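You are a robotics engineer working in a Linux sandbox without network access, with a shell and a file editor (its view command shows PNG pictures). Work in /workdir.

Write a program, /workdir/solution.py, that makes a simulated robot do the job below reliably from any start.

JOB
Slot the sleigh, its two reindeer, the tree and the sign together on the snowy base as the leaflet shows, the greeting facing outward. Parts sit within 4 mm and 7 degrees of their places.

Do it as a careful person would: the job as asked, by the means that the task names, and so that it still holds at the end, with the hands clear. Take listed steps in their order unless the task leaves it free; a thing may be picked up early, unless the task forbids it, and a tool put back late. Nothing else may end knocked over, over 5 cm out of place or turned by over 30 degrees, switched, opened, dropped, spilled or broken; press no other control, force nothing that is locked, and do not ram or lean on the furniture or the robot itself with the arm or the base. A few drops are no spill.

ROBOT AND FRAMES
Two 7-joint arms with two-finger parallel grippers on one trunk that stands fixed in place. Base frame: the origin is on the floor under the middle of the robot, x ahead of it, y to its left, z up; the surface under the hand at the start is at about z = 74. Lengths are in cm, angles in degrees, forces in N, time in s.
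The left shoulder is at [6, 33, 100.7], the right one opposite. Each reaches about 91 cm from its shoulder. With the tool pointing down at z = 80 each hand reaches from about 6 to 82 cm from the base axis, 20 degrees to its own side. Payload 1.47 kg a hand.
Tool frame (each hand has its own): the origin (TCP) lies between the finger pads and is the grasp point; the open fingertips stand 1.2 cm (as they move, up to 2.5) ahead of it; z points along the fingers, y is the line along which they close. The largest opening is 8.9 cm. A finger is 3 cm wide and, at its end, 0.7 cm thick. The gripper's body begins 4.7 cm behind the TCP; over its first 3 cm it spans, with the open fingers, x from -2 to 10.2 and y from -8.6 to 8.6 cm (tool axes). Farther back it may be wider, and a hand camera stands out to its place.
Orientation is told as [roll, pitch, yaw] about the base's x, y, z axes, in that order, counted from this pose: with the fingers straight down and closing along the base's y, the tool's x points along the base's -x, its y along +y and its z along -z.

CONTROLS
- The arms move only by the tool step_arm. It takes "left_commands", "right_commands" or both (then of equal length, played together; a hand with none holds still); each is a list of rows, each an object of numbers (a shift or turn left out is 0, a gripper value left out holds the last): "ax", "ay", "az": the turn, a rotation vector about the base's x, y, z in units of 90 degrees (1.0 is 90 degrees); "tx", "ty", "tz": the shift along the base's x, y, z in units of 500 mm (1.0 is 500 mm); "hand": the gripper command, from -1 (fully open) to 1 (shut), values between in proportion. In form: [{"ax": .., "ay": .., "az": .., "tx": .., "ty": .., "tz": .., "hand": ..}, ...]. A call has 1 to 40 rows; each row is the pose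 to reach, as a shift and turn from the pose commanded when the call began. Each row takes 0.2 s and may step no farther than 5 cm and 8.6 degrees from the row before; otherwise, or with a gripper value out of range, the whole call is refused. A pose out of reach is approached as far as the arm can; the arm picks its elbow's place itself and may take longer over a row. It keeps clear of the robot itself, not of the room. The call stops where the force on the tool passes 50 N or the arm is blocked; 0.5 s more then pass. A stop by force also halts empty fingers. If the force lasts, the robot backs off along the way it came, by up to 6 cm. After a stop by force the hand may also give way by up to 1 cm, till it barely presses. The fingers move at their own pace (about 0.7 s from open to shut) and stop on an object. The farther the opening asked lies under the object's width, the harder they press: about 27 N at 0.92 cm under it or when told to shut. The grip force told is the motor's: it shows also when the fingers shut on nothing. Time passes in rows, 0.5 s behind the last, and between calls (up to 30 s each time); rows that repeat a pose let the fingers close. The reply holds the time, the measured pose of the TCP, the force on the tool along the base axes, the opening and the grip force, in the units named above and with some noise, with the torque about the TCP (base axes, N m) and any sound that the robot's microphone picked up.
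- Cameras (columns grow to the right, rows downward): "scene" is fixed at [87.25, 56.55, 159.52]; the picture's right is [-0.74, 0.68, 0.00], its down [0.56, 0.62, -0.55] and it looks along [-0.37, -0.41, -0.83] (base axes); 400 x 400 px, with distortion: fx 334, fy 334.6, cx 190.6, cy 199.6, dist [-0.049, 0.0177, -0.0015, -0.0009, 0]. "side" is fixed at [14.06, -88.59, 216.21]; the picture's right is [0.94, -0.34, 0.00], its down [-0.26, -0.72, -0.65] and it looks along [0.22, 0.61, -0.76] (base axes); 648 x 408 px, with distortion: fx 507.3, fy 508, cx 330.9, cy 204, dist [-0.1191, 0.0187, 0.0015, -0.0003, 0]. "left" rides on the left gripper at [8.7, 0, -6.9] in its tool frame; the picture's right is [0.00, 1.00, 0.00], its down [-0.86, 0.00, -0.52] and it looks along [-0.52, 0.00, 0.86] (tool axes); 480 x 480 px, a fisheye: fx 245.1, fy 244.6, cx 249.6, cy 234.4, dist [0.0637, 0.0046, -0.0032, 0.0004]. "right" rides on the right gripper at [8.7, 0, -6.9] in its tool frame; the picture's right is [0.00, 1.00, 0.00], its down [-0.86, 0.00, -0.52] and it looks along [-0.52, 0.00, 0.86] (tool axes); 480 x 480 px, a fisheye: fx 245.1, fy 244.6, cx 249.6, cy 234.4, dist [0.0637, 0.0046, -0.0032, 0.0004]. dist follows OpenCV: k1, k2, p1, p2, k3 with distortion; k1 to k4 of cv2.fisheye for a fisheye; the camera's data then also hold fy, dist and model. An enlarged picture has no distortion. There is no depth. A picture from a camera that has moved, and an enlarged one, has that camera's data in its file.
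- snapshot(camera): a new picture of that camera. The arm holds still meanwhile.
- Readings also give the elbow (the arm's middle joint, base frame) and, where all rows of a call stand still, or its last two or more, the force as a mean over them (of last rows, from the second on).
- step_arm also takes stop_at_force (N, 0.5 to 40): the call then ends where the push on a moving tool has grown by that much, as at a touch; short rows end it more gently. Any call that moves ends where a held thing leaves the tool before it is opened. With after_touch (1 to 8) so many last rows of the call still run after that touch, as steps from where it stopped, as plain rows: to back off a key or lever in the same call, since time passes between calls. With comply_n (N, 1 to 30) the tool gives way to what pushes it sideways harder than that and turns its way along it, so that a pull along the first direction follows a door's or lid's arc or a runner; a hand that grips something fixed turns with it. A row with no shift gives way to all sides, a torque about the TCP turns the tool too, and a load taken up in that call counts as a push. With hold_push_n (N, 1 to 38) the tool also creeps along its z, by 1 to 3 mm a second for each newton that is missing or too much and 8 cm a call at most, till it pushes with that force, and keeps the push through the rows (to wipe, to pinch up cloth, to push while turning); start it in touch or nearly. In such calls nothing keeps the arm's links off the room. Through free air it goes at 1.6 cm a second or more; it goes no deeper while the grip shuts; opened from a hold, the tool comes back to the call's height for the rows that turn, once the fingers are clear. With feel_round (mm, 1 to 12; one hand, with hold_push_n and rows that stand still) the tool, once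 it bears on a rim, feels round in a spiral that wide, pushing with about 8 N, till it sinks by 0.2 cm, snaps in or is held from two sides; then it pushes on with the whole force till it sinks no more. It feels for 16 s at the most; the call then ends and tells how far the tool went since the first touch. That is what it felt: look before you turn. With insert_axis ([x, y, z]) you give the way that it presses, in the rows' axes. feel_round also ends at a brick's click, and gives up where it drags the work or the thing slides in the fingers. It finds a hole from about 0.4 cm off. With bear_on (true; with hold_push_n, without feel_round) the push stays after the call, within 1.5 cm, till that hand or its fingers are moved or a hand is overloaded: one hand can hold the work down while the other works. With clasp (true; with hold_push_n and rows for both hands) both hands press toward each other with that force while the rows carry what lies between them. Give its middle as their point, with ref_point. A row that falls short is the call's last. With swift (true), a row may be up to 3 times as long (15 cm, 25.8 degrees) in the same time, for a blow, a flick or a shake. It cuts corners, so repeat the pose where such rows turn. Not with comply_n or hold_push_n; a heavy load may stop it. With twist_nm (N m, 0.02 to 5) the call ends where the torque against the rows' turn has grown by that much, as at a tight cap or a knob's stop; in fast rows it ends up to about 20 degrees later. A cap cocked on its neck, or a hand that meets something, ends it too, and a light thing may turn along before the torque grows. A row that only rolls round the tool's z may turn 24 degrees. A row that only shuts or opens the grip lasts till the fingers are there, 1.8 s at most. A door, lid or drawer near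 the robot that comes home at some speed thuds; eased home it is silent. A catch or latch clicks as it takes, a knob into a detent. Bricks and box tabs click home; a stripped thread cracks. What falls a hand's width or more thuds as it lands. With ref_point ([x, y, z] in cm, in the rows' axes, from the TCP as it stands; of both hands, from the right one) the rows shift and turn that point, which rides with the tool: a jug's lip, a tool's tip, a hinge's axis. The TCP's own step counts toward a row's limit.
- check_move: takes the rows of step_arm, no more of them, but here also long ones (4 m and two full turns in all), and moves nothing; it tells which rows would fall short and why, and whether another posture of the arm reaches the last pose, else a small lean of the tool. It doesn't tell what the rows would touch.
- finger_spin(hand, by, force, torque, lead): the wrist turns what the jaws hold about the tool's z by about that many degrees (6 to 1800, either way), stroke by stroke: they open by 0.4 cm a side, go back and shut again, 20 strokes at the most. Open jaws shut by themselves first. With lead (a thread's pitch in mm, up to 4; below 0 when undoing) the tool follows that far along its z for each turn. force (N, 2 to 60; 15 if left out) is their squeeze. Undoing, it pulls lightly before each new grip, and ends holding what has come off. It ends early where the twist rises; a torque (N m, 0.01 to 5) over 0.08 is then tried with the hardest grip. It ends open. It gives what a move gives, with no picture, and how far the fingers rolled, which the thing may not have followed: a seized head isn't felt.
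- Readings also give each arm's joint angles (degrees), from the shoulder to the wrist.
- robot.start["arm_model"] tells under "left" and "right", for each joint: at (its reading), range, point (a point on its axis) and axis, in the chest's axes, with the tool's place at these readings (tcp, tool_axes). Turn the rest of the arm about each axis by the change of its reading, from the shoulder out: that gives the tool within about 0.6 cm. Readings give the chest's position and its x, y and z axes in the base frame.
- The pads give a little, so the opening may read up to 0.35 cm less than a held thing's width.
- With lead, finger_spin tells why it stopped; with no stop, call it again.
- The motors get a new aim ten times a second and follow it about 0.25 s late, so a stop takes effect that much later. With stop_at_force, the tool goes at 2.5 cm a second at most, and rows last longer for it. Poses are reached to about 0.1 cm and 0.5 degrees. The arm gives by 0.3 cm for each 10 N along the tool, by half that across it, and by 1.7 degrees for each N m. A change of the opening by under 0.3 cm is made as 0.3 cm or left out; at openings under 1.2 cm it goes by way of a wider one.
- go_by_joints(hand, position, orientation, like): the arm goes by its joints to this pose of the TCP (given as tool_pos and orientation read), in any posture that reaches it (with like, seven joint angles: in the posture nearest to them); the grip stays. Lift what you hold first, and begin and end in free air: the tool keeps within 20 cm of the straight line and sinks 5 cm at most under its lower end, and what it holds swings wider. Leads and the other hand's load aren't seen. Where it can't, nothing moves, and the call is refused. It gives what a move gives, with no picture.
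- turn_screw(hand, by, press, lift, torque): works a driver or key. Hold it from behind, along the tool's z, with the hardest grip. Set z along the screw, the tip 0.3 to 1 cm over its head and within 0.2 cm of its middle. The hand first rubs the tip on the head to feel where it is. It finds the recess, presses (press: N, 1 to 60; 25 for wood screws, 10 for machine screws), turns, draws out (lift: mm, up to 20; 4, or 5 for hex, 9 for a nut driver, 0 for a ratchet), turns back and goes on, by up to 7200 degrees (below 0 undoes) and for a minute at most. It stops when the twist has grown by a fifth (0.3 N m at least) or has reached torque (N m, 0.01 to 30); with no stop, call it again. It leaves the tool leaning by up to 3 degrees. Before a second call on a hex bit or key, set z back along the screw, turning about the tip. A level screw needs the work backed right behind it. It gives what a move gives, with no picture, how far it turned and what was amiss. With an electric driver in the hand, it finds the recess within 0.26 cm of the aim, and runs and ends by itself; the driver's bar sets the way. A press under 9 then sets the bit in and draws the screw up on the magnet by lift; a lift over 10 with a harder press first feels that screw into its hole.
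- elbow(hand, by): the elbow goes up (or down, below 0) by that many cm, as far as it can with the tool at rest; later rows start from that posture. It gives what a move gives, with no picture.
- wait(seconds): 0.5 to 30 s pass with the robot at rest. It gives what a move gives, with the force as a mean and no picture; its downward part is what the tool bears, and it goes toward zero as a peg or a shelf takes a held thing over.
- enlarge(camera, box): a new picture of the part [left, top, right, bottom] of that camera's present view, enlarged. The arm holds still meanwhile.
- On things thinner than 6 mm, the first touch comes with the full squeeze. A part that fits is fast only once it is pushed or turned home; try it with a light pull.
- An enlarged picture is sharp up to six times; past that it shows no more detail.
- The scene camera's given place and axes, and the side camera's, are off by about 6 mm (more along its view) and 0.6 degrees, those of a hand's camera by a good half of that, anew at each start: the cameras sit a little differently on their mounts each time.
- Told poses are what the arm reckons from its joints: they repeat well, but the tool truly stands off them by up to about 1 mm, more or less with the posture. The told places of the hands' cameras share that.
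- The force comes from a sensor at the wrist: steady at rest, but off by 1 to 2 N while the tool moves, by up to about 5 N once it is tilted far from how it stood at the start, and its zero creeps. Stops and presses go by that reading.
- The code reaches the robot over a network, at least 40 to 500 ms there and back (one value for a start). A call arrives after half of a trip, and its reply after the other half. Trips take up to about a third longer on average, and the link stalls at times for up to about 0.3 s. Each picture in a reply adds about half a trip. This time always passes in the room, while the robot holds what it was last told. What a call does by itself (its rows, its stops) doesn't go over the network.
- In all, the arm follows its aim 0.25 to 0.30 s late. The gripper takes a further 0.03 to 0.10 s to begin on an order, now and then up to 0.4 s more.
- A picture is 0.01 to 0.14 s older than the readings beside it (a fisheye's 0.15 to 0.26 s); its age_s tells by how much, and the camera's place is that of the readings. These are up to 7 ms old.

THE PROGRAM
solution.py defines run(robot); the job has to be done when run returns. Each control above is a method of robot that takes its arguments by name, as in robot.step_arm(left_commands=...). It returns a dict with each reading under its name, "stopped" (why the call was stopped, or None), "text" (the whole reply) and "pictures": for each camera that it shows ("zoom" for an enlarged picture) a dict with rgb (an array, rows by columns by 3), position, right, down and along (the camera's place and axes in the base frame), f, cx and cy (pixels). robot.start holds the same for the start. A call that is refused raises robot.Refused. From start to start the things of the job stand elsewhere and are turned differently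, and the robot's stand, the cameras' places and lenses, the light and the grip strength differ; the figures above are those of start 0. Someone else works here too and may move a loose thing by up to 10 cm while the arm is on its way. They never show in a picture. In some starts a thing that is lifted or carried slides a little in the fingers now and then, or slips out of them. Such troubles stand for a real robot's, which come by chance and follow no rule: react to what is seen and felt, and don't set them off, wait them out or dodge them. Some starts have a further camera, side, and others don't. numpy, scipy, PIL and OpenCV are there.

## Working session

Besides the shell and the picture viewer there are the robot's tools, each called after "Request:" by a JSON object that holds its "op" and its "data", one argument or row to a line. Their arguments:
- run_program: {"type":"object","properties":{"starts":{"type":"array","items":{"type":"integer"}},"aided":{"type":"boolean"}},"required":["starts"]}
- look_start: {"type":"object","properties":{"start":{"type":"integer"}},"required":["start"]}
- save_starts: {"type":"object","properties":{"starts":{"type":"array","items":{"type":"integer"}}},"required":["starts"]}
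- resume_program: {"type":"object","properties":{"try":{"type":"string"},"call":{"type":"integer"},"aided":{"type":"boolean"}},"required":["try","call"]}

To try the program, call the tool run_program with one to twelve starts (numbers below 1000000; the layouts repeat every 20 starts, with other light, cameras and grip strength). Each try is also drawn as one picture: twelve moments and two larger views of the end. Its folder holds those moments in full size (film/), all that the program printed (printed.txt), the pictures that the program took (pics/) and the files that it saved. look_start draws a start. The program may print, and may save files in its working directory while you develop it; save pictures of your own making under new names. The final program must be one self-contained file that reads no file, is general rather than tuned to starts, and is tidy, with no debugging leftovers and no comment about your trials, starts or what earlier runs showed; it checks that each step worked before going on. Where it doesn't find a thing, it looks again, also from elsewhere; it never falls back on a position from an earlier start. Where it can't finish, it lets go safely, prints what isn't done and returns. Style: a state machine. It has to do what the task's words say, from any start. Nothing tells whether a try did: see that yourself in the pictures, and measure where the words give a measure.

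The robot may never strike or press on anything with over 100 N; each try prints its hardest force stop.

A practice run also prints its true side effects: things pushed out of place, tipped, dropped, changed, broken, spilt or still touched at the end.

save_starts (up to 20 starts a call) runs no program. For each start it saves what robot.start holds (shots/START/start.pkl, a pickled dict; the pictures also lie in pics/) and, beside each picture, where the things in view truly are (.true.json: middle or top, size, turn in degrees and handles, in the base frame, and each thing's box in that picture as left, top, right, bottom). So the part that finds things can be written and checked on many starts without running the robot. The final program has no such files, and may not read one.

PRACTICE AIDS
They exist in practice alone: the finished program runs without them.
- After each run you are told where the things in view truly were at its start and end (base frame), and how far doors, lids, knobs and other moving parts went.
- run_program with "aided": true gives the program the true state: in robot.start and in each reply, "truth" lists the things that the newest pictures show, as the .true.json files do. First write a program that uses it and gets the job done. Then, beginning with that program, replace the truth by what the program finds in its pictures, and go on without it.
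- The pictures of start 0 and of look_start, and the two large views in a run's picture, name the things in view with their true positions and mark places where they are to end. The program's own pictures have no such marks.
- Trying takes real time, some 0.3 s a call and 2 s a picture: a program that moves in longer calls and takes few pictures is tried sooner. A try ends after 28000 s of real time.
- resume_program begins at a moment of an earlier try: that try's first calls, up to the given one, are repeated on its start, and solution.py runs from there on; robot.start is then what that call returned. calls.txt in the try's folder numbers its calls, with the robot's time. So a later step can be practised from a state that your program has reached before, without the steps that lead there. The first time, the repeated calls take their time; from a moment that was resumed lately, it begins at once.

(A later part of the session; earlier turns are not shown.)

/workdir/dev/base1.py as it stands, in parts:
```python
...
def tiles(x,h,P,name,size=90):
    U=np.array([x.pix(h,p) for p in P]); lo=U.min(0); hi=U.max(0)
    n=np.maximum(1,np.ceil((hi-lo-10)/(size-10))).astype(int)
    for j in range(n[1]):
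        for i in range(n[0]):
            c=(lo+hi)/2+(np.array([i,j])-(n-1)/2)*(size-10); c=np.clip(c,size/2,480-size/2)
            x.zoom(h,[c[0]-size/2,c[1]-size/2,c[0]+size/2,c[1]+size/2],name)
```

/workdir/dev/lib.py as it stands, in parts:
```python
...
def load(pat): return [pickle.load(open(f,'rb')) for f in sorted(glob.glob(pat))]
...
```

Request:
{"op": "run_program", "data": {
  "starts": [600,601,602,603,604,605,606,607,608,609,610,611]
}}

```text
start 600: the program ran to its end; ended at 1258 s after 542 calls; force stops 0; side effects: none; picture: runs/039_start600/film.png
truly, at the start (base frame, cm): snowy base middle [53.9, 12.2, 74.8], turned -1.0 degrees; sleigh wall middle [62.7, 43.4, 80.5], turned -96.0 degrees; seat bearer middle [45.7, 50.3, 76.5], turned -96.0 degrees; sleigh wall middle [67.1, 43.0, 80.5], turned -96.0 degrees; seat bearer middle [44.7, 40.4, 76.5], turned -96.0 degrees; sleigh backrest middle [54.4, 49.5, 78.1], turned -96.0 degrees; sleigh dashboard middle [53.4, 39.5, 77.3], turned -96.0 degrees; sleigh seat middle [41.2, -14.6, 76.3], turned -104.0 degrees; short tree half middle [58.8, 49.0, 79.6], turned -96.0 degrees; tall tree half middle [57.8, 39.1, 80.3], turned -96.0 degrees; tree star middle [48.9, 38.2, 77.2], turned -96.0 degrees; greeting sign middle [50.0, 48.9, 76.8], turned -96.0 degrees; reindeer body middle [57.5, -15.0, 77.9], turned -104.0 degrees; reindeer leg piece middle [49.7, -9.6, 78.2], turned -104.0 degrees; reindeer leg piece middle [48.0, -16.4, 78.2], turned -104.0 degrees; antler piece middle [53.0, -14.5, 77.6], turned -104.0 degrees
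truly, at the end (base frame, cm): snowy base middle [43.4, 6.5, 74.8], turned 1.0 degrees; sleigh wall middle [41.3, 8.9, 79.9], turned 1.0 degrees; seat bearer middle [39.0, 6.4, 78.9], turned -89.0 degrees; sleigh wall middle [41.4, 3.9, 79.9], turned 1.0 degrees; seat bearer middle [43.0, 6.5, 78.9], turned -89.0 degrees; sleigh backrest middle [36.0, 6.4, 82.1], turned 91.0 degrees; sleigh dashboard middle [45.8, 6.5, 80.6], turned -89.0 degrees; sleigh seat middle [41.0, 6.5, 79.8], turned 1.0 degrees; short tree half middle [28.1, 7.7, 79.0], turned 1.0 degrees; tall tree half middle [28.1, 7.7, 80.6], turned -89.0 degrees; tree star middle [28.2, 7.7, 85.3], turned -179.0 degrees; greeting sign middle [41.2, 0.7, 76.2], turned 1.0 degrees; reindeer body middle [56.7, 3.6, 81.1], turned 1.0 degrees; reindeer leg piece middle [54.1, 3.6, 77.6], turned -89.0 degrees; reindeer leg piece middle [57.3, 3.6, 77.6], turned -89.0 degrees; antler piece middle [59.1, 3.6, 84.3], turned -89.0 degrees
Trouble: the backrest slipped out
Trouble: the short tree slipped out
All parts are in place.

start 601: the program ran to its end; ended at 1645 s after 610 calls; force stops 0; side effects: none; picture: runs/039_start601/film.png
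truly, at the start (base frame, cm): snowy base middle [51.8, -11.7, 74.8], turned 22.0 degrees; sleigh wall middle [56.8, 23.1, 80.5], turned -73.0 degrees; seat bearer middle [38.5, 22.8, 76.5], turned -73.0 degrees; sleigh wall middle [61.0, 24.4, 80.5], turned -73.0 degrees; seat bearer middle [41.4, 13.2, 76.5], turned -73.0 degrees; sleigh backrest middle [46.9, 25.4, 78.1], turned -73.0 degrees; sleigh dashboard middle [49.8, 15.8, 77.3], turned -73.0 degrees; sleigh seat middle [55.5, -40.9, 76.3], turned -89.0 degrees; short tree half middle [51.1, 26.7, 79.6], turned -73.0 degrees; tall tree half middle [54.1, 17.2, 80.3], turned -73.0 degrees; tree star middle [46.2, 12.8, 77.2], turned -73.0 degrees; greeting sign middle [43.0, 23.1, 76.8], turned -73.0 degrees; reindeer body middle [71.4, -37.0, 77.9], turned -89.0 degrees; reindeer leg piece middle [62.5, -33.8, 78.2], turned -89.0 degrees; reindeer leg piece middle [62.6, -40.8, 78.2], turned -89.0 degrees; antler piece middle [67.0, -37.7, 77.6], turned -89.0 degrees
truly, at the end (base frame, cm): snowy base middle [49.1, -9.0, 74.8], turned 22.0 degrees; sleigh wall middle [46.3, -7.4, 79.9], turned 22.0 degrees; seat bearer middle [45.0, -10.7, 78.9], turned -68.0 degrees; sleigh wall middle [48.1, -12.1, 79.9], turned 22.0 degrees; seat bearer middle [48.7, -9.2, 78.9], turned -68.0 degrees; sleigh backrest middle [42.2, -11.8, 82.1], turned -68.0 degrees; sleigh dashboard middle [51.3, -8.1, 80.6], turned -68.0 degrees; sleigh seat middle [46.8, -9.9, 79.8], turned 22.0 degrees; short tree half middle [34.5, -13.4, 79.0], turned -158.0 degrees; tall tree half middle [34.5, -13.4, 80.6], turned -68.0 degrees; tree star middle [34.5, -13.4, 85.3], turned -158.0 degrees; greeting sign middle [49.2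, -15.1, 76.2], turned 22.0 degrees; reindeer body middle [62.5, -6.9, 81.1], turned 22.0 degrees; reindeer leg piece middle [60.2, -7.8, 77.6], turned -68.0 degrees; reindeer leg piece middle [63.1, -6.6, 77.6], turned -68.0 degrees; antler piece middle [64.7, -6.0, 84.3], turned -68.0 degrees
All parts are in place.

start 602: the program ran to its end; ended at 959 s after 477 calls; force stops 0; side effects: none; picture: runs/039_start602/film.png
truly, at the start (base frame, cm): snowy base middle [60.6, 12.4, 74.8], turned 11.0 degrees; sleigh wall middle [71.5, 48.9, 80.5], turned -89.0 degrees; seat bearer middle [53.8, 53.9, 76.5], turned -89.0 degrees; sleigh wall middle [75.9, 49.0, 80.5], turned -89.0 degrees; seat bearer middle [53.9, 43.9, 76.5], turned -89.0 degrees; sleigh backrest middle [62.6, 54.0, 78.1], turned -89.0 degrees; sleigh dashboard middle [62.7, 44.0, 77.3], turned -89.0 degrees; sleigh seat middle [51.8, -15.6, 76.3], turned -100.0 degrees; short tree half middle [67.0, 54.1, 79.6], turned -89.0 degrees; tall tree half middle [67.1, 44.1, 80.3], turned -89.0 degrees; tree star middle [58.3, 42.2, 77.2], turned -89.0 degrees; greeting sign middle [58.2, 52.9, 76.8], turned -89.0 degrees; reindeer body middle [68.1, -14.7, 77.9], turned -100.0 degrees; reindeer leg piece middle [60.0, -9.9, 78.2], turned -100.0 degrees; reindeer leg piece middle [58.8, -16.8, 78.2], turned -100.0 degrees; antler piece middle [63.6, -14.6, 77.6], turned -100.0 degrees
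truly, at the end (base frame, cm): snowy base middle [46.9, 5.1, 74.8], turned -8.0 degrees; sleigh wall middle [45.3, 7.9, 79.9], turned -8.0 degrees; seat bearer middle [42.6, 5.8, 78.9], turned -98.0 degrees; sleigh wall middle [44.6, 2.9, 79.9], turned -8.0 degrees; seat bearer middle [46.6, 5.2, 78.9], turned -98.0 degrees; sleigh backrest middle [39.6, 6.2, 82.1], turned -98.0 degrees; sleigh dashboard middle [49.3, 4.7, 80.6], turned -98.0 degrees; sleigh seat middle [44.6, 5.5, 79.8], turned -8.0 degrees; short tree half middle [32.1, 8.7, 79.0], turned 172.0 degrees; tall tree half middle [32.1, 8.7, 80.6], turned -98.0 degrees; tree star middle [32.1, 8.7, 85.3], turned 172.0 degrees; greeting sign middle [43.9, -0.2, 76.2], turned -8.0 degrees; reindeer body middle [59.6, 0.2, 81.1], turned -8.0 degrees; reindeer leg piece middle [57.1, 0.6, 77.6], turned -98.0 degrees; reindeer leg piece middle [60.3, 0.2, 77.6], turned -98.0 degrees; antler piece middle [62.0, -0.1, 84.3], turned -98.0 degrees
All parts are in place.

start 603: the program ran to its end; ended at 873 s after 435 calls; force stops 0; side effects: none; picture: runs/039_start603/film.png
truly, at the start (base frame, cm): snowy base middle [61.8, 0.8, 74.8], turned -44.0 degrees; sleigh wall middle [65.7, 32.5, 80.5], turned -91.0 degrees; seat bearer middle [48.2, 38.1, 76.5], turned -91.0 degrees; sleigh wall middle [70.1, 32.4, 80.5], turned -91.0 degrees; seat bearer middle [48.0, 28.1, 76.5], turned -91.0 degrees; sleigh backrest middle [57.0, 37.9, 78.1], turned -91.0 degrees; sleigh dashboard middle [56.8, 27.9, 77.3], turned -91.0 degrees; sleigh seat middle [48.6, -33.5, 76.3], turned -87.0 degrees; short tree half middle [61.4, 37.8, 79.6], turned -91.0 degrees; tall tree half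 middle [61.2, 27.8, 80.3], turned -91.0 degrees; tree star middle [52.4, 26.2, 77.2], turned -91.0 degrees; greeting sign middle [52.6, 37.0, 76.8], turned -91.0 degrees; reindeer body middle [64.3, -29.0, 77.9], turned -87.0 degrees; reindeer leg piece middle [55.3, -26.1, 78.2], turned -87.0 degrees; reindeer leg piece middle [55.7, -33.1, 78.2], turned -87.0 degrees; antler piece middle [59.9, -29.9, 77.6], turned -87.0 degrees
truly, at the end (base frame, cm): snowy base middle [56.2, -0.2, 74.8], turned -45.0 degrees; sleigh wall middle [56.5, 3.0, 79.9], turned -45.0 degrees; seat bearer middle [53.1, 2.9, 78.9], turned -135.0 degrees; sleigh wall middle [53.0, -0.5, 79.9], turned -45.0 degrees; seat bearer middle [55.9, 0.1, 78.9], turned -135.0 degrees; sleigh backrest middle [51.0, 5.0, 82.1], turned -135.0 degrees; sleigh dashboard middle [57.9, -1.9, 80.6], turned -135.0 degrees; sleigh seat middle [54.5, 1.5, 79.8], turned -45.0 degrees; short tree half middle [46.5, 11.5, 79.0], turned -45.0 degrees; tall tree half middle [46.5, 11.5, 80.6], turned -135.0 degrees; tree star middle [46.5, 11.5, 85.3], turned -45.0 degrees; greeting sign middle [50.6, -2.7, 76.2], turned -45.0 degrees; reindeer body middle [63.5, -11.7, 81.1], turned -45.0 degrees; reindeer leg piece middle [61.7, -9.9, 77.6], turned -135.0 degrees; reindeer leg piece middle [64.0, -12.1, 77.6], turned -135.0 degrees; antler piece middle [65.2, -13.4, 84.3], turned -135.0 degrees
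All parts are in place.

start 604: the program ran to its end; ended at 912 s after 446 calls; force stops 0; side effects: none; picture: runs/039_start604/film.png
truly, at the start (base frame, cm): snowy base middle [55.9, -4.7, 74.8], turned 149.0 degrees; sleigh wall middle [54.9, 23.8, 80.5], turned -88.0 degrees; seat bearer middle [37.2, 28.5, 76.5], turned -88.0 degrees; sleigh wall middle [59.3, 23.9, 80.5], turned -88.0 degrees; seat bearer middle [37.5, 18.5, 76.5], turned -88.0 degrees; sleigh backrest middle [46.0, 28.7, 78.1], turned -88.0 degrees; sleigh dashboard middle [46.3, 18.7, 77.3], turned -88.0 degrees; sleigh seat middle [47.4, -33.4, 76.3], turned -89.0 degrees; short tree half middle [50.4, 28.8, 79.6], turned -88.0 degrees; tall tree half middle [50.7, 18.8, 80.3], turned -88.0 degrees; tree star middle [41.9, 16.8, 77.2], turned -88.0 degrees; greeting sign middle [41.6, 27.6, 76.8], turned -88.0 degrees; reindeer body middle [63.3, -29.5, 77.9], turned -89.0 degrees; reindeer leg piece middle [54.4, -26.3, 78.2], turned -89.0 degrees; reindeer leg piece middle [54.5, -33.3, 78.2], turned -89.0 degrees; antler piece middle [58.9, -30.2, 77.6], turned -89.0 degrees
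truly, at the end (base frame, cm): snowy base middle [44.4, -4.0, 74.8], turned 154.0 degrees; sleigh wall middle [45.1, -7.2, 79.9], turned 154.0 degrees; seat bearer middle [48.4, -6.0, 78.9], turned -116.0 degrees; sleigh wall middle [47.4, -2.7, 79.9], turned 154.0 degrees; seat bearer middle [44.8, -4.2, 78.9], turned -116.0 degrees; sleigh backrest middle [51.1, -7.3, 82.1], turned -116.0 degrees; sleigh dashboard middle [42.3, -3.0, 80.6], turned -116.0 degrees; sleigh seat middle [46.6, -5.1, 79.8], turned -27.0 degrees; short tree half middle [57.4, -12.1, 79.0], turned 154.0 degrees; tall tree half middle [57.4, -12.1, 80.6], turned -116.0 degrees; tree star middle [57.4, -12.1, 85.3], turned -26.0 degrees; greeting sign middle [48.9, 0.1, 76.2], turned 154.0 degrees; reindeer body middle [33.9, 4.6, 81.1], turned 154.0 degrees; reindeer leg piece middle [36.2, 3.4, 77.6], turned -116.0 degrees; reindeer leg piece middle [33.3, 4.8, 77.6], turned -116.0 degrees; antler piece middle [31.7, 5.6, 84.3], turned -116.0 degrees
All parts are in place.

start 605: the program ran to its end; ended at 985 s after 445 calls; force stops 0; side effects: none; picture: runs/039_start605/film.png
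truly, at the start (base frame, cm): snowy base middle [52.0, -4.3, 74.8], turned 72.0 degrees; sleigh wall middle [69.8, 28.9, 80.5], turned -101.0 degrees; seat bearer middle [53.5, 37.3, 76.5], turned -101.0 degrees; sleigh wall middle [74.1, 28.0, 80.5], turned -101.0 degrees; seat bearer middle [51.6, 27.5, 76.5], turned -101.0 degrees; sleigh backrest middle [62.1, 35.6, 78.1], turned -101.0 degrees; sleigh dashboard middle [60.2, 25.8, 77.3], turned -101.0 degrees; sleigh seat middle [52.2, -40.0, 76.3], turned -81.0 degrees; short tree half middle [66.4, 34.8, 79.6], turned -101.0 degrees; tall tree half middle [64.6, 25.0, 80.3], turned -101.0 degrees; tree star middle [55.6, 24.9, 77.2], turned -101.0 degrees; greeting sign middle [57.6, 35.5, 76.8], turned -101.0 degrees; reindeer body middle [67.4, -34.0, 77.9], turned -81.0 degrees; reindeer leg piece middle [58.2, -32.0, 78.2], turned -81.0 degrees; reindeer leg piece middle [59.3, -38.9, 78.2], turned -81.0 degrees; antler piece middle [63.2, -35.3, 77.6], turned -81.0 degrees
truly, at the end (base frame, cm): snowy base middle [51.2, -3.9, 74.8], turned 73.0 degrees; sleigh wall middle [48.3, -5.1, 79.9], turned 73.0 degrees; seat bearer middle [50.0, -8.1, 78.9], turned 163.0 degrees; sleigh wall middle [53.0, -6.5, 79.9], turned 73.0 degrees; seat bearer middle [51.1, -4.3, 78.9], turned 163.0 degrees; sleigh backrest middle [49.1, -10.9, 82.1], turned 163.0 degrees; sleigh dashboard middle [51.9, -1.6, 80.6], turned 163.0 degrees; sleigh seat middle [50.6, -6.2, 79.8], turned -107.0 degrees; short tree half middle [45.5, -18.1, 79.0], turned -107.0 degrees; tall tree half middle [45.5, -18.1, 80.6], turned 163.0 degrees; tree star middle [45.5, -18.1, 85.3], turned -107.0 degrees; greeting sign middle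 [56.1, -7.6, 76.2], turned 73.0 degrees; reindeer body middle [58.0, 7.9, 81.1], turned 73.0 degrees; reindeer leg piece middle [57.2, 5.5, 77.6], turned -17.0 degrees; reindeer leg piece middle [58.1, 8.5, 77.6], turned -17.0 degrees; antler piece middle [58.7, 10.2, 84.3], turned -17.0 degrees
All parts are in place.

start 606: the program ran to its end; ended at 1307 s after 543 calls; force stops 0; side effects: none; picture: runs/039_start606/film.png
truly, at the start (base frame, cm): snowy base middle [65.3, 6.0, 74.8], turned -162.0 degrees; sleigh wall middle [75.8, 44.6, 80.5], turned -78.0 degrees; seat bearer middle [57.5, 46.1, 76.5], turned -78.0 degrees; sleigh wall middle [80.1, 45.5, 80.5], turned -78.0 degrees; seat bearer middle [59.5, 36.3, 76.5], turned -78.0 degrees; sleigh backrest middle [66.1, 47.9, 78.1], turned -78.0 degrees; sleigh dashboard middle [68.2, 38.1, 77.3], turned -78.0 degrees; sleigh seat middle [57.9, -25.8, 76.3], turned -71.0 degrees; short tree half middle [70.4, 48.8, 79.6], turned -78.0 degrees; tall tree half middle [72.5, 39.0, 80.3], turned -78.0 degrees; tree star middle [64.2, 35.4, 77.2], turned -78.0 degrees; greeting sign middle [62.0, 46.0, 76.8], turned -78.0 degrees; reindeer body middle [71.8, -17.2, 77.9], turned -71.0 degrees; reindeer leg piece middle [62.3, -16.8, 78.2], turned -71.0 degrees; reindeer leg piece middle [64.6, -23.5, 78.2], turned -71.0 degrees; antler piece middle [67.8, -19.2, 77.6], turned -71.0 degrees
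truly, at the end (base frame, cm): snowy base middle [55.6, 9.5, 74.8], turned -163.0 degrees; sleigh wall middle [58.3, 7.7, 79.9], turned -164.0 degrees; seat bearer middle [59.9, 10.7, 78.9], turned -74.0 degrees; sleigh wall middle [56.9, 12.5, 79.9], turned -164.0 degrees; seat bearer middle [56.1, 9.6, 78.9], turned -74.0 degrees; sleigh backrest middle [62.8, 11.6, 82.1], turned -74.0 degrees; sleigh dashboard middle [53.4, 8.8, 80.6], turned -74.0 degrees; sleigh seat middle [58.0, 10.2, 79.8], turned 17.0 degrees; short tree half middle [70.6, 12.5, 79.0], turned -164.0 degrees; tall tree half middle [70.6, 12.5, 80.6], turned -74.0 degrees; tree star middle [70.6, 12.5, 85.3], turned -164.0 degrees; greeting sign middle [56.1, 15.6, 76.2], turned -164.0 degrees; reindeer body middle [42.1, 8.6, 81.1], turned -164.0 degrees; reindeer leg piece middle [44.5, 9.4, 77.6], turned -74.0 degrees; reindeer leg piece middle [41.5, 8.4, 77.6], turned -74.0 degrees; antler piece middle [39.8, 7.9, 84.3], turned -74.0 degrees
All parts are in place.

start 607: the program ran to its end; ended at 949 s after 450 calls; force stops 0; side effects: none; picture: runs/039_start607/film.png
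truly, at the start (base frame, cm): snowy base middle [51.3, 0.7, 74.8], turned 17.0 degrees; sleigh wall middle [65.8, 30.0, 80.5], turned -99.0 degrees; seat bearer middle [49.2, 37.8, 76.5], turned -99.0 degrees; sleigh wall middle [70.2, 29.3, 80.5], turned -99.0 degrees; seat bearer middle [47.7, 27.9, 76.5], turned -99.0 degrees; sleigh backrest middle [57.9, 36.5, 78.1], turned -99.0 degrees; sleigh dashboard middle [56.4, 26.6, 77.3], turned -99.0 degrees; sleigh seat middle [51.6, -33.5, 76.3], turned -82.0 degrees; short tree half middle [62.3, 35.8, 79.6], turned -99.0 degrees; tall tree half middle [60.7, 25.9, 80.3], turned -99.0 degrees; tree star middle [51.7, 25.5, 77.2], turned -99.0 degrees; greeting sign middle [53.4, 36.1, 76.8], turned -99.0 degrees; reindeer body middle [66.8, -27.7, 77.9], turned -82.0 degrees; reindeer leg piece middle [57.6, -25.6, 78.2], turned -82.0 degrees; reindeer leg piece middle [58.6, -32.5, 78.2], turned -82.0 degrees; antler piece middle [62.6, -28.9, 77.6], turned -82.0 degrees
truly, at the end (base frame, cm): snowy base middle [47.6, -1.3, 74.8], turned 17.0 degrees; sleigh wall middle [44.9, 0.4, 79.9], turned 17.0 degrees; seat bearer middle [43.4, -2.7, 78.9], turned -73.0 degrees; sleigh wall middle [46.4, -4.3, 79.9], turned 17.0 degrees; seat bearer middle [47.2, -1.5, 78.9], turned -73.0 degrees; sleigh backrest middle [40.5, -3.6, 82.1], turned -73.0 degrees; sleigh dashboard middle [49.9, -0.6, 80.6], turned -73.0 degrees; sleigh seat middle [45.3, -2.1, 79.8], turned 18.0 degrees; short tree half middle [32.7, -4.5, 79.0], turned -163.0 degrees; tall tree half middle [32.7, -4.5, 80.7], turned -73.0 degrees; tree star middle [32.7, -4.6, 85.3], turned -163.0 degrees; greeting sign middle [47.2, -7.4, 76.2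], turned 17.0 degrees; reindeer body middle [61.2, -0.2, 81.1], turned 17.0 degrees; reindeer leg piece middle [58.7, -1.0, 77.6], turned -73.0 degrees; reindeer leg piece middle [61.8, 0.0, 77.6], turned -73.0 degrees; antler piece middle [63.5, 0.5, 84.3], turned -72.0 degrees
All parts are in place.

start 608: the program ran to its end; ended at 968 s after 459 calls; force stops 0; side effects: none; picture: runs/039_start608/film.png
truly, at the start (base frame, cm): snowy base middle [52.2, -3.1, 74.8], turned 163.0 degrees; sleigh wall middle [71.8, 30.9, 80.5], turned -93.0 degrees; seat bearer middle [54.5, 36.8, 76.5], turned -93.0 degrees; sleigh wall middle [76.2, 30.7, 80.5], turned -93.0 degrees; seat bearer middle [54.1, 26.8, 76.5], turned -93.0 degrees; sleigh backrest middle [63.3, 36.4, 78.1], turned -93.0 degrees; sleigh dashboard middle [62.8, 26.4, 77.3], turned -93.0 degrees; sleigh seat middle [42.3, -35.8, 76.3], turned -85.0 degrees; short tree half middle [67.7, 36.2, 79.6], turned -93.0 degrees; tall tree half middle [67.2, 26.2, 80.3], turned -93.0 degrees; tree star middle [58.4, 24.8, 77.2], turned -93.0 degrees; greeting sign middle [58.8, 35.6, 76.8], turned -93.0 degrees; reindeer body middle [57.8, -30.7, 77.9], turned -85.0 degrees; reindeer leg piece middle [48.7, -28.2, 78.2], turned -85.0 degrees; reindeer leg piece middle [49.4, -35.1, 78.2], turned -85.0 degrees; antler piece middle [53.5, -31.7, 77.6], turned -85.0 degrees
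truly, at the end (base frame, cm): snowy base middle [47.4, -0.5, 74.8], turned 162.0 degrees; sleigh wall middle [48.5, -3.5, 79.9], turned 162.0 degrees; seat bearer middle [51.6, -1.8, 78.9], turned -108.0 degrees; sleigh wall middle [50.1, 1.3, 79.9], turned 162.0 degrees; seat bearer middle [47.8, -0.6, 78.9], turned -109.0 degrees; sleigh backrest middle [54.4, -2.8, 82.1], turned -108.0 degrees; sleigh dashboard middle [45.2, 0.3, 80.6], turned -109.0 degrees; sleigh seat middle [49.7, -1.2, 79.8], turned -18.0 degrees; short tree half middle [61.4, -6.6, 79.0], turned 162.0 degrees; tall tree half middle [61.4, -6.6, 80.6], turned -108.0 degrees; tree star middle [61.4, -6.5, 85.3], turned 161.0 degrees; greeting sign middle [51.3, 4.3, 76.2], turned 162.0 degrees; reindeer body middle [35.7, 6.6, 81.0], turned 162.0 degrees; reindeer leg piece middle [38.2, 5.8, 77.6], turned -109.0 degrees; reindeer leg piece middle [35.1, 6.7, 77.6], turned -108.0 degrees; antler piece middle [33.5, 7.3, 84.3], turned -108.0 degrees
All parts are in place.

start 609: the program ran to its end; ended at 1684 s after 662 calls; force stops 0; side effects: none; picture: runs/039_start609/film.png
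truly, at the start (base frame, cm): snowy base middle [59.3, 12.9, 74.8], turned 19.0 degrees; sleigh wall middle [65.2, 48.4, 80.5], turned -58.0 degrees; seat bearer middle [47.5, 43.5, 76.5], turned -58.0 degrees; sleigh wall middle [69.0, 50.7, 80.5], turned -58.0 degrees; seat bearer middle [52.8, 35.0, 76.5], turned -58.0 degrees; sleigh backrest middle [55.0, 48.2, 78.1], turned -58.0 degrees; sleigh dashboard middle [60.3, 39.7, 77.3], turned -58.0 degrees; sleigh seat middle [59.7, -19.5, 76.3], turned -93.0 degrees; short tree half middle [58.8, 50.5, 79.6], turned -58.0 degrees; tall tree half middle [64.0, 42.0, 80.3], turned -58.0 degrees; tree star middle [57.5, 35.8, 77.2], turned -58.0 degrees; greeting sign middle [51.8, 45.0, 76.8], turned -58.0 degrees; reindeer body middle [75.8, -16.7, 77.9], turned -93.0 degrees; reindeer leg piece middle [67.2, -12.9, 78.2], turned -93.0 degrees; reindeer leg piece middle [66.8, -19.9, 78.2], turned -93.0 degrees; antler piece middle [71.4, -17.1, 77.6], turned -93.0 degrees
truly, at the end (base frame, cm): snowy base middle [46.7, 1.3, 74.8], turned 6.0 degrees; sleigh wall middle [44.5, 3.6, 79.9], turned 6.0 degrees; seat bearer middle [42.4, 0.9, 78.9], turned -84.0 degrees; sleigh wall middle [45.0, -1.4, 79.9], turned 6.0 degrees; seat bearer middle [46.3, 1.3, 78.9], turned -84.0 degrees; sleigh backrest middle [39.4, 0.6, 82.1], turned -84.0 degrees; sleigh dashboard middle [49.1, 1.6, 80.6], turned -84.0 degrees; sleigh seat middle [44.3, 1.1, 79.8], turned 6.0 degrees; short tree half middle [31.5, 1.2, 79.0], turned -174.0 degrees; tall tree half middle [31.5, 1.2, 80.6], turned -84.0 degrees; tree star middle [31.5, 1.2, 85.3], turned -174.0 degrees; greeting sign middle [45.1, -4.5, 76.2], turned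 6.0 degrees; reindeer body middle [60.2, -0.3, 81.1], turned 6.0 degrees; reindeer leg piece middle [57.7, -0.6, 77.6], turned -84.0 degrees; reindeer leg piece middle [60.9, -0.3, 77.6], turned -84.0 degrees; antler piece middle [62.6, -0.1, 84.3], turned -84.0 degrees
Trouble: the bearer slipped out
All parts are in place.

start 610: the program ran to its end; ended at 858 s after 429 calls; force stops 0; side effects: none; picture: runs/039_start610/film.png
truly, at the start (base frame, cm): snowy base middle [52.1, 11.0, 74.8], turned -147.0 degrees; sleigh wall middle [66.9, 41.6, 80.5], turned -111.0 degrees; seat bearer middle [52.5, 52.9, 76.5], turned -111.0 degrees; sleigh wall middle [71.0, 40.0, 80.5], turned -111.0 degrees; seat bearer middle [48.8, 43.6, 76.5], turned -111.0 degrees; sleigh backrest middle [60.6, 49.6, 78.1], turned -111.0 degrees; sleigh dashboard middle [57.0, 40.3, 77.3], turned -111.0 degrees; sleigh seat middle [53.2, -25.6, 76.3], turned -86.0 degrees; short tree half middle [64.7, 48.0, 79.6], turned -111.0 degrees; tall tree half middle [61.1, 38.7, 80.3], turned -111.0 degrees; tree star middle [52.2, 40.3, 77.2], turned -111.0 degrees; greeting sign middle [56.2, 50.3, 76.8], turned -111.0 degrees; reindeer body middle [68.8, -20.9, 77.9], turned -86.0 degrees; reindeer leg piece middle [59.8, -18.1, 78.2], turned -86.0 degrees; reindeer leg piece middle [60.3, -25.1, 78.2], turned -86.0 degrees; antler piece middle [64.5, -21.8, 77.6], turned -86.0 degrees
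truly, at the end (base frame, cm): snowy base middle [52.0, 11.0, 74.8], turned -147.0 degrees; sleigh wall middle [55.1, 10.0, 79.9], turned -147.0 degrees; seat bearer middle [55.7, 13.4, 78.9], turned 123.0 degrees; sleigh wall middle [52.3, 14.2, 79.9], turned -147.0 degrees; seat bearer middle [52.4, 11.2, 78.9], turned 123.0 degrees; sleigh backrest middle [58.2, 15.0, 82.1], turned 123.0 degrees; sleigh dashboard middle [50.0, 9.7, 80.6], turned -57.0 degrees; sleigh seat middle [54.1, 12.3, 79.8], turned 32.0 degrees; short tree half middle [65.5, 18.1, 79.0], turned -147.0 degrees; tall tree half middle [65.5, 18.1, 80.6], turned -57.0 degrees; tree star middle [65.5, 18.1, 85.3], turned -147.0 degrees; greeting sign middle [50.8, 17.0, 76.2], turned -147.0 degrees; reindeer body middle [39.1, 6.2, 81.1], turned -147.0 degrees; reindeer leg piece middle [41.3, 7.7, 77.6], turned -57.0 degrees; reindeer leg piece middle [38.6, 5.9, 77.6], turned -57.0 degrees; antler piece middle [37.0, 4.8, 84.2], turned -57.0 degrees
All parts are in place.

start 611: the program ran to its end; ended at 1031 s after 496 calls; force stops 0; side effects: none; picture: runs/039_start611/film.png
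truly, at the start (base frame, cm): snowy base middle [58.5, 8.1, 74.8], turned 27.0 degrees; sleigh wall middle [73.7, 37.8, 80.5], turned -84.0 degrees; seat bearer middle [55.7, 41.2, 76.5], turned -84.0 degrees; sleigh wall middle [78.1, 38.2, 80.5], turned -84.0 degrees; seat bearer middle [56.7, 31.2, 76.5], turned -84.0 degrees; sleigh backrest middle [64.5, 42.0, 78.1], turned -84.0 degrees; sleigh dashboard middle [65.5, 32.1, 77.3], turned -84.0 degrees; sleigh seat middle [58.6, -26.4, 76.3], turned -88.0 degrees; short tree half middle [68.9, 42.5, 79.6], turned -84.0 degrees; tall tree half middle [69.8, 32.5, 80.3], turned -84.0 degrees; tree star middle [61.3, 29.9, 77.2], turned -84.0 degrees; greeting sign middle [60.2, 40.6, 76.8], turned -84.0 degrees; reindeer body middle [74.4, -22.2, 77.9], turned -88.0 degrees; reindeer leg piece middle [65.5, -19.2, 78.2], turned -88.0 degrees; reindeer leg piece middle [65.7, -26.2, 78.2], turned -88.0 degrees; antler piece middle [70.0, -23.0, 77.6], turned -88.0 degrees
truly, at the end (base frame, cm): snowy base middle [48.5, -2.2, 74.8], turned 27.0 degrees; sleigh wall middle [45.6, -0.9, 79.9], turned 27.0 degrees; seat bearer middle [44.6, -4.2, 78.9], turned -63.0 degrees; sleigh wall middle [47.9, -5.3, 79.9], turned 27.0 degrees; seat bearer middle [48.2, -2.3, 78.9], turned -63.0 degrees; sleigh backrest middle [42.0, -5.5, 82.1], turned -63.0 degrees; sleigh dashboard middle [50.7, -1.1, 80.6], turned -63.0 degrees; sleigh seat middle [46.5, -3.3, 79.8], turned 27.0 degrees; short tree half middle [34.3, -7.9, 79.0], turned -153.0 degrees; tall tree half middle [34.3, -7.9, 80.6], turned -63.0 degrees; tree star middle [34.3, -7.9, 85.3], turned -153.0 degrees; greeting sign middle [49.2, -8.2, 76.2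], turned 27.0 degrees; reindeer body middle [61.7, 1.2, 81.1], turned 27.0 degrees; reindeer leg piece middle [59.4, 0.0, 77.6], turned -63.0 degrees; reindeer leg piece middle [62.3, 1.5, 77.6], turned -63.0 degrees; antler piece middle [63.8, 2.3, 84.3], turned -63.0 degrees
All parts are in place.
```

```bash
cd /workdir; ls runs/039_start600; ls runs/039_start600/pics | tail -10; f=$(ls runs/039_start600/pics/*.json | tail -1); cat $f | head -c 900; echo; tail -22 runs/039_start600/calls.txt | cut -c1-170; ls runs/039_start600/film | tail -4
```

```text
calls.txt
film
film.png
pics
printed.txt
solution.py
585_zoom.json
585_zoom.png
586_zoom.json
586_zoom.png
589_zoom.json
589_zoom.png
593_zoom.json
593_zoom.png
596_zoom.json
596_zoom.png
{"position": [50.32, -11.35, 107.26], "right": [-0.6879, -0.5928, -0.4189], "down": [-0.7229, 0.5077, 0.4686], "along": [-0.0651, 0.6251, -0.7777], "f": 355.6, "cx": 245.5, "cy": 328.0, "age_s": 0.176}
521 1201.2 s enlarge
522 1204.7 s step_arm
523 1206.3 s step_arm
524 1206.6 s enlarge
525 1208.3 s step_arm
526 1211.8 s step_arm
527 1212.0 s enlarge
528 1212.6 s enlarge
529 1219.6 s step_arm
530 1219.9 s enlarge
531 1220.5 s enlarge
532 1227.2 s step_arm
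533 1229.4 s step_arm
534 1229.7 s enlarge
535 1233.5 s step_arm
536 1239.6 s step_arm
537 1243.8 s step_arm
538 1244.0 s enlarge
539 1250.8 s step_arm
540 1253.0 s step_arm
541 1253.3 s enlarge
542 1257.8 s step_arm
08_750s.png
09_934s.png
10_1094s.png
11_1258s.png
```

```bash
cd /workdir; export PYTHONDONTWRITEBYTECODE=1 OMP_NUM_THREADS=1; cat > dev/endpics.py <<'E'
import sys,glob,json,cv2,numpy as np
# base pose at the end (x, y, yaw), as reported
ENDS=json.loads(sys.argv[2]); run=sys.argv[1]; tiles=[]
def project(c,p):
    q=np.array(p)-c['position']; z=q@c['along']; return np.array([c['cx']+c['f']*(q@c['right'])/z,c['cy']+c['f']*(q@c['down'])/z])
for s,(x,y,yaw) in ENDS.items():
    a=np.radians(yaw); R=np.array([[np.cos(a),-np.sin(a)],[np.sin(a),np.cos(a)]]); p=[*(np.array([x,y])+R@[13.6,0]),80.5]
    shots=[]
    for f in sorted(glob.glob(f'runs/{run}_start{s}/pics/*_zoom.json'))[-9:]:
        c=json.load(open(f)); im=cv2.imread(f[:-4]+'png'); u=project(c,p); d=np.linalg.norm(np.array(p)-c['position']); h=9.5*c['f']/d
        if d>22 and (u>h*.6).all() and (u<im.shape[0]-h*.6).all():
            k=300/(2*h); M=np.array([[k,0,150-k*u[0]],[0,k,150-k*u[1]]]); t=cv2.warpAffine(im,M,(300,300),flags=cv2.INTER_CUBIC)
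            cv2.putText(t,s+' '+f.split('/')[-1][:3],(4,16),0,.5,(255,0,255),1); shots.append((d,t))
    shots=[t for _,t in sorted(shots[-4:],key=lambda r:r[0])[:2]]
    tiles+=shots+[np.zeros((300,300,3),np.uint8)]*(2-len(shots))
while len(tiles)%6: tiles.append(tiles[0]*0)
cv2.imwrite('tmp/ends.png',np.vstack([np.hstack(tiles[i:i+6]) for i in range(0,len(tiles),6)]))
E
python dev/endpics.py 039 '{"600":[43.4,6.5,1],"601":[49.1,-9.0,22],"602":[46.9,5.1,-8],"603":[56.2,-0.2,-45],"604":[44.4,-4.0,154],"605":[51.2,-3.9,73],"606":[55.6,9.5,-163.5],"607":[47.6,-1.3,17],"608":[47.4,-0.5,162],"609":[46.7,1.3,6],"610":[52.0,11.0,-147],"611":[48.5,-2.2,27]}'; sed -n 281,303p solution.py; grep -n "def is_home" -A14 solution.py; grep -n "def misfit(self" -A8 solution.py
```

```text
# In the leaflet's order: kind, rack, place in the rack, place on the base, and the steps that have to come first.
# A part slots into the first two of these; a third is one that no hand can put in after it.
LEAFLET = [
    ('wall', 'left', flat(-.5, 6.6), flat(-2.7, 2.5, -.9), ()),
    ('wall', 'left', flat(-.5, 11), flat(-2.7, -2.5, -.9), ()),
    ('bearer', 'left', flat(-5, -11), flat(-4.42, 0, 2.12, 90), (0, 1)),
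    ('bearer', 'left', flat(5, -11), flat(-.42, 0, 2.12, 90), (0, 1)),
    ('seat', 'right', flat(0, -9.3, .95), flat(-2.42, 0, 4.17), (2, 3)),
    ('backrest', 'left', flat(-5, -2.2), flat(-7.42, 0, 3.66, 90), (0, 1, 4)),
    ('dashboard', 'left', flat(5, -2.2), flat(2.37, 0, 2.98, 90), (0, 1, 4)),
    ('leg', 'right', flat(-7, -2.2), flat(10.7, -3, -.9, 90), ()),
    ('leg', 'right', flat(0, -2.2), flat(13.9, -3, -.9, 90), ()),
    ('leg', 'right', flat(7, -2.2), flat(12.1, 3.2, -.9, 90), ()),
    ('leg', 'right', flat(7, 2.2), flat(15.3, 3.2, -.9, 90), ()),
    ('body', 'right', flat(-3.65, 6.6), flat(13.26, -3, 2.8), (7, 8)),
    ('body', 'right', flat(3.85, 11), flat(14.66, 3.2, 2.8), (9, 10)),
    ('antlers', 'right', flat(-3, 2.2), flat(15.66, -3, 6.42, 90), (11,)),
    ('antlers', 'right', flat(-6, 11), flat(17.06, 3.2, 6.42, 90), (12,)),
    ('short tree', 'left', flat(-5, 2.2), flat(-15.2, 1.4, -.9), ()),
    ('tall tree', 'left', flat(5, 2.2), flat(-15.2, 1.4, 0, 90), (15,)),
    ('star', 'left', flat(6.8, -6.6), flat(-15.2, 1.4, 7.88), (16,)),
    ('sign', 'left', flat(-4, -6.6), flat(-2.2, -5.7, -.9), ()),
]
340:    def is_home(self, base):
341-        """Whether it stands well within the tolerances.
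342-
343-        A reindeer, which can tip onto its nose, is held to less. The seat cannot tilt without standing too high.
344-        """
345-        shift, angle = self.misfit(base)
346-        square = angle < (12 if self.name == 'seat' and shift[2] < .15 else 5.8)
347-        return square and np.linalg.norm(shift) < {'body': .17, 'antlers': .25}.get(self.name, .32)
348-
349-    def is_slotted(self, base):
350-        """Whether it stands in or on its slots, be it askew or not pushed home."""
351-        shift, angle = self.misfit(base)
352-        return abs(shift[:2]).max() < .8 and -.6 < shift[2] < self.depth + .25 and angle < 15
353-
354-    def lose(self):
334:    def misfit(self, base):
335-        """The shift of its middle and the angle by which it stands off its place."""
336-        errors = [inv(base.pose @ goal) @ self.pose for goal in self.goals]
337-        error = min(errors, key=lambda T: np.linalg.norm(turn_of(T)))
338-        return apply(error, self.middle) - self.middle, np.linalg.norm(turn_of(error))
339-
340-    def is_home(self, base):
341-        """Whether it stands well within the tolerances.
342-
```

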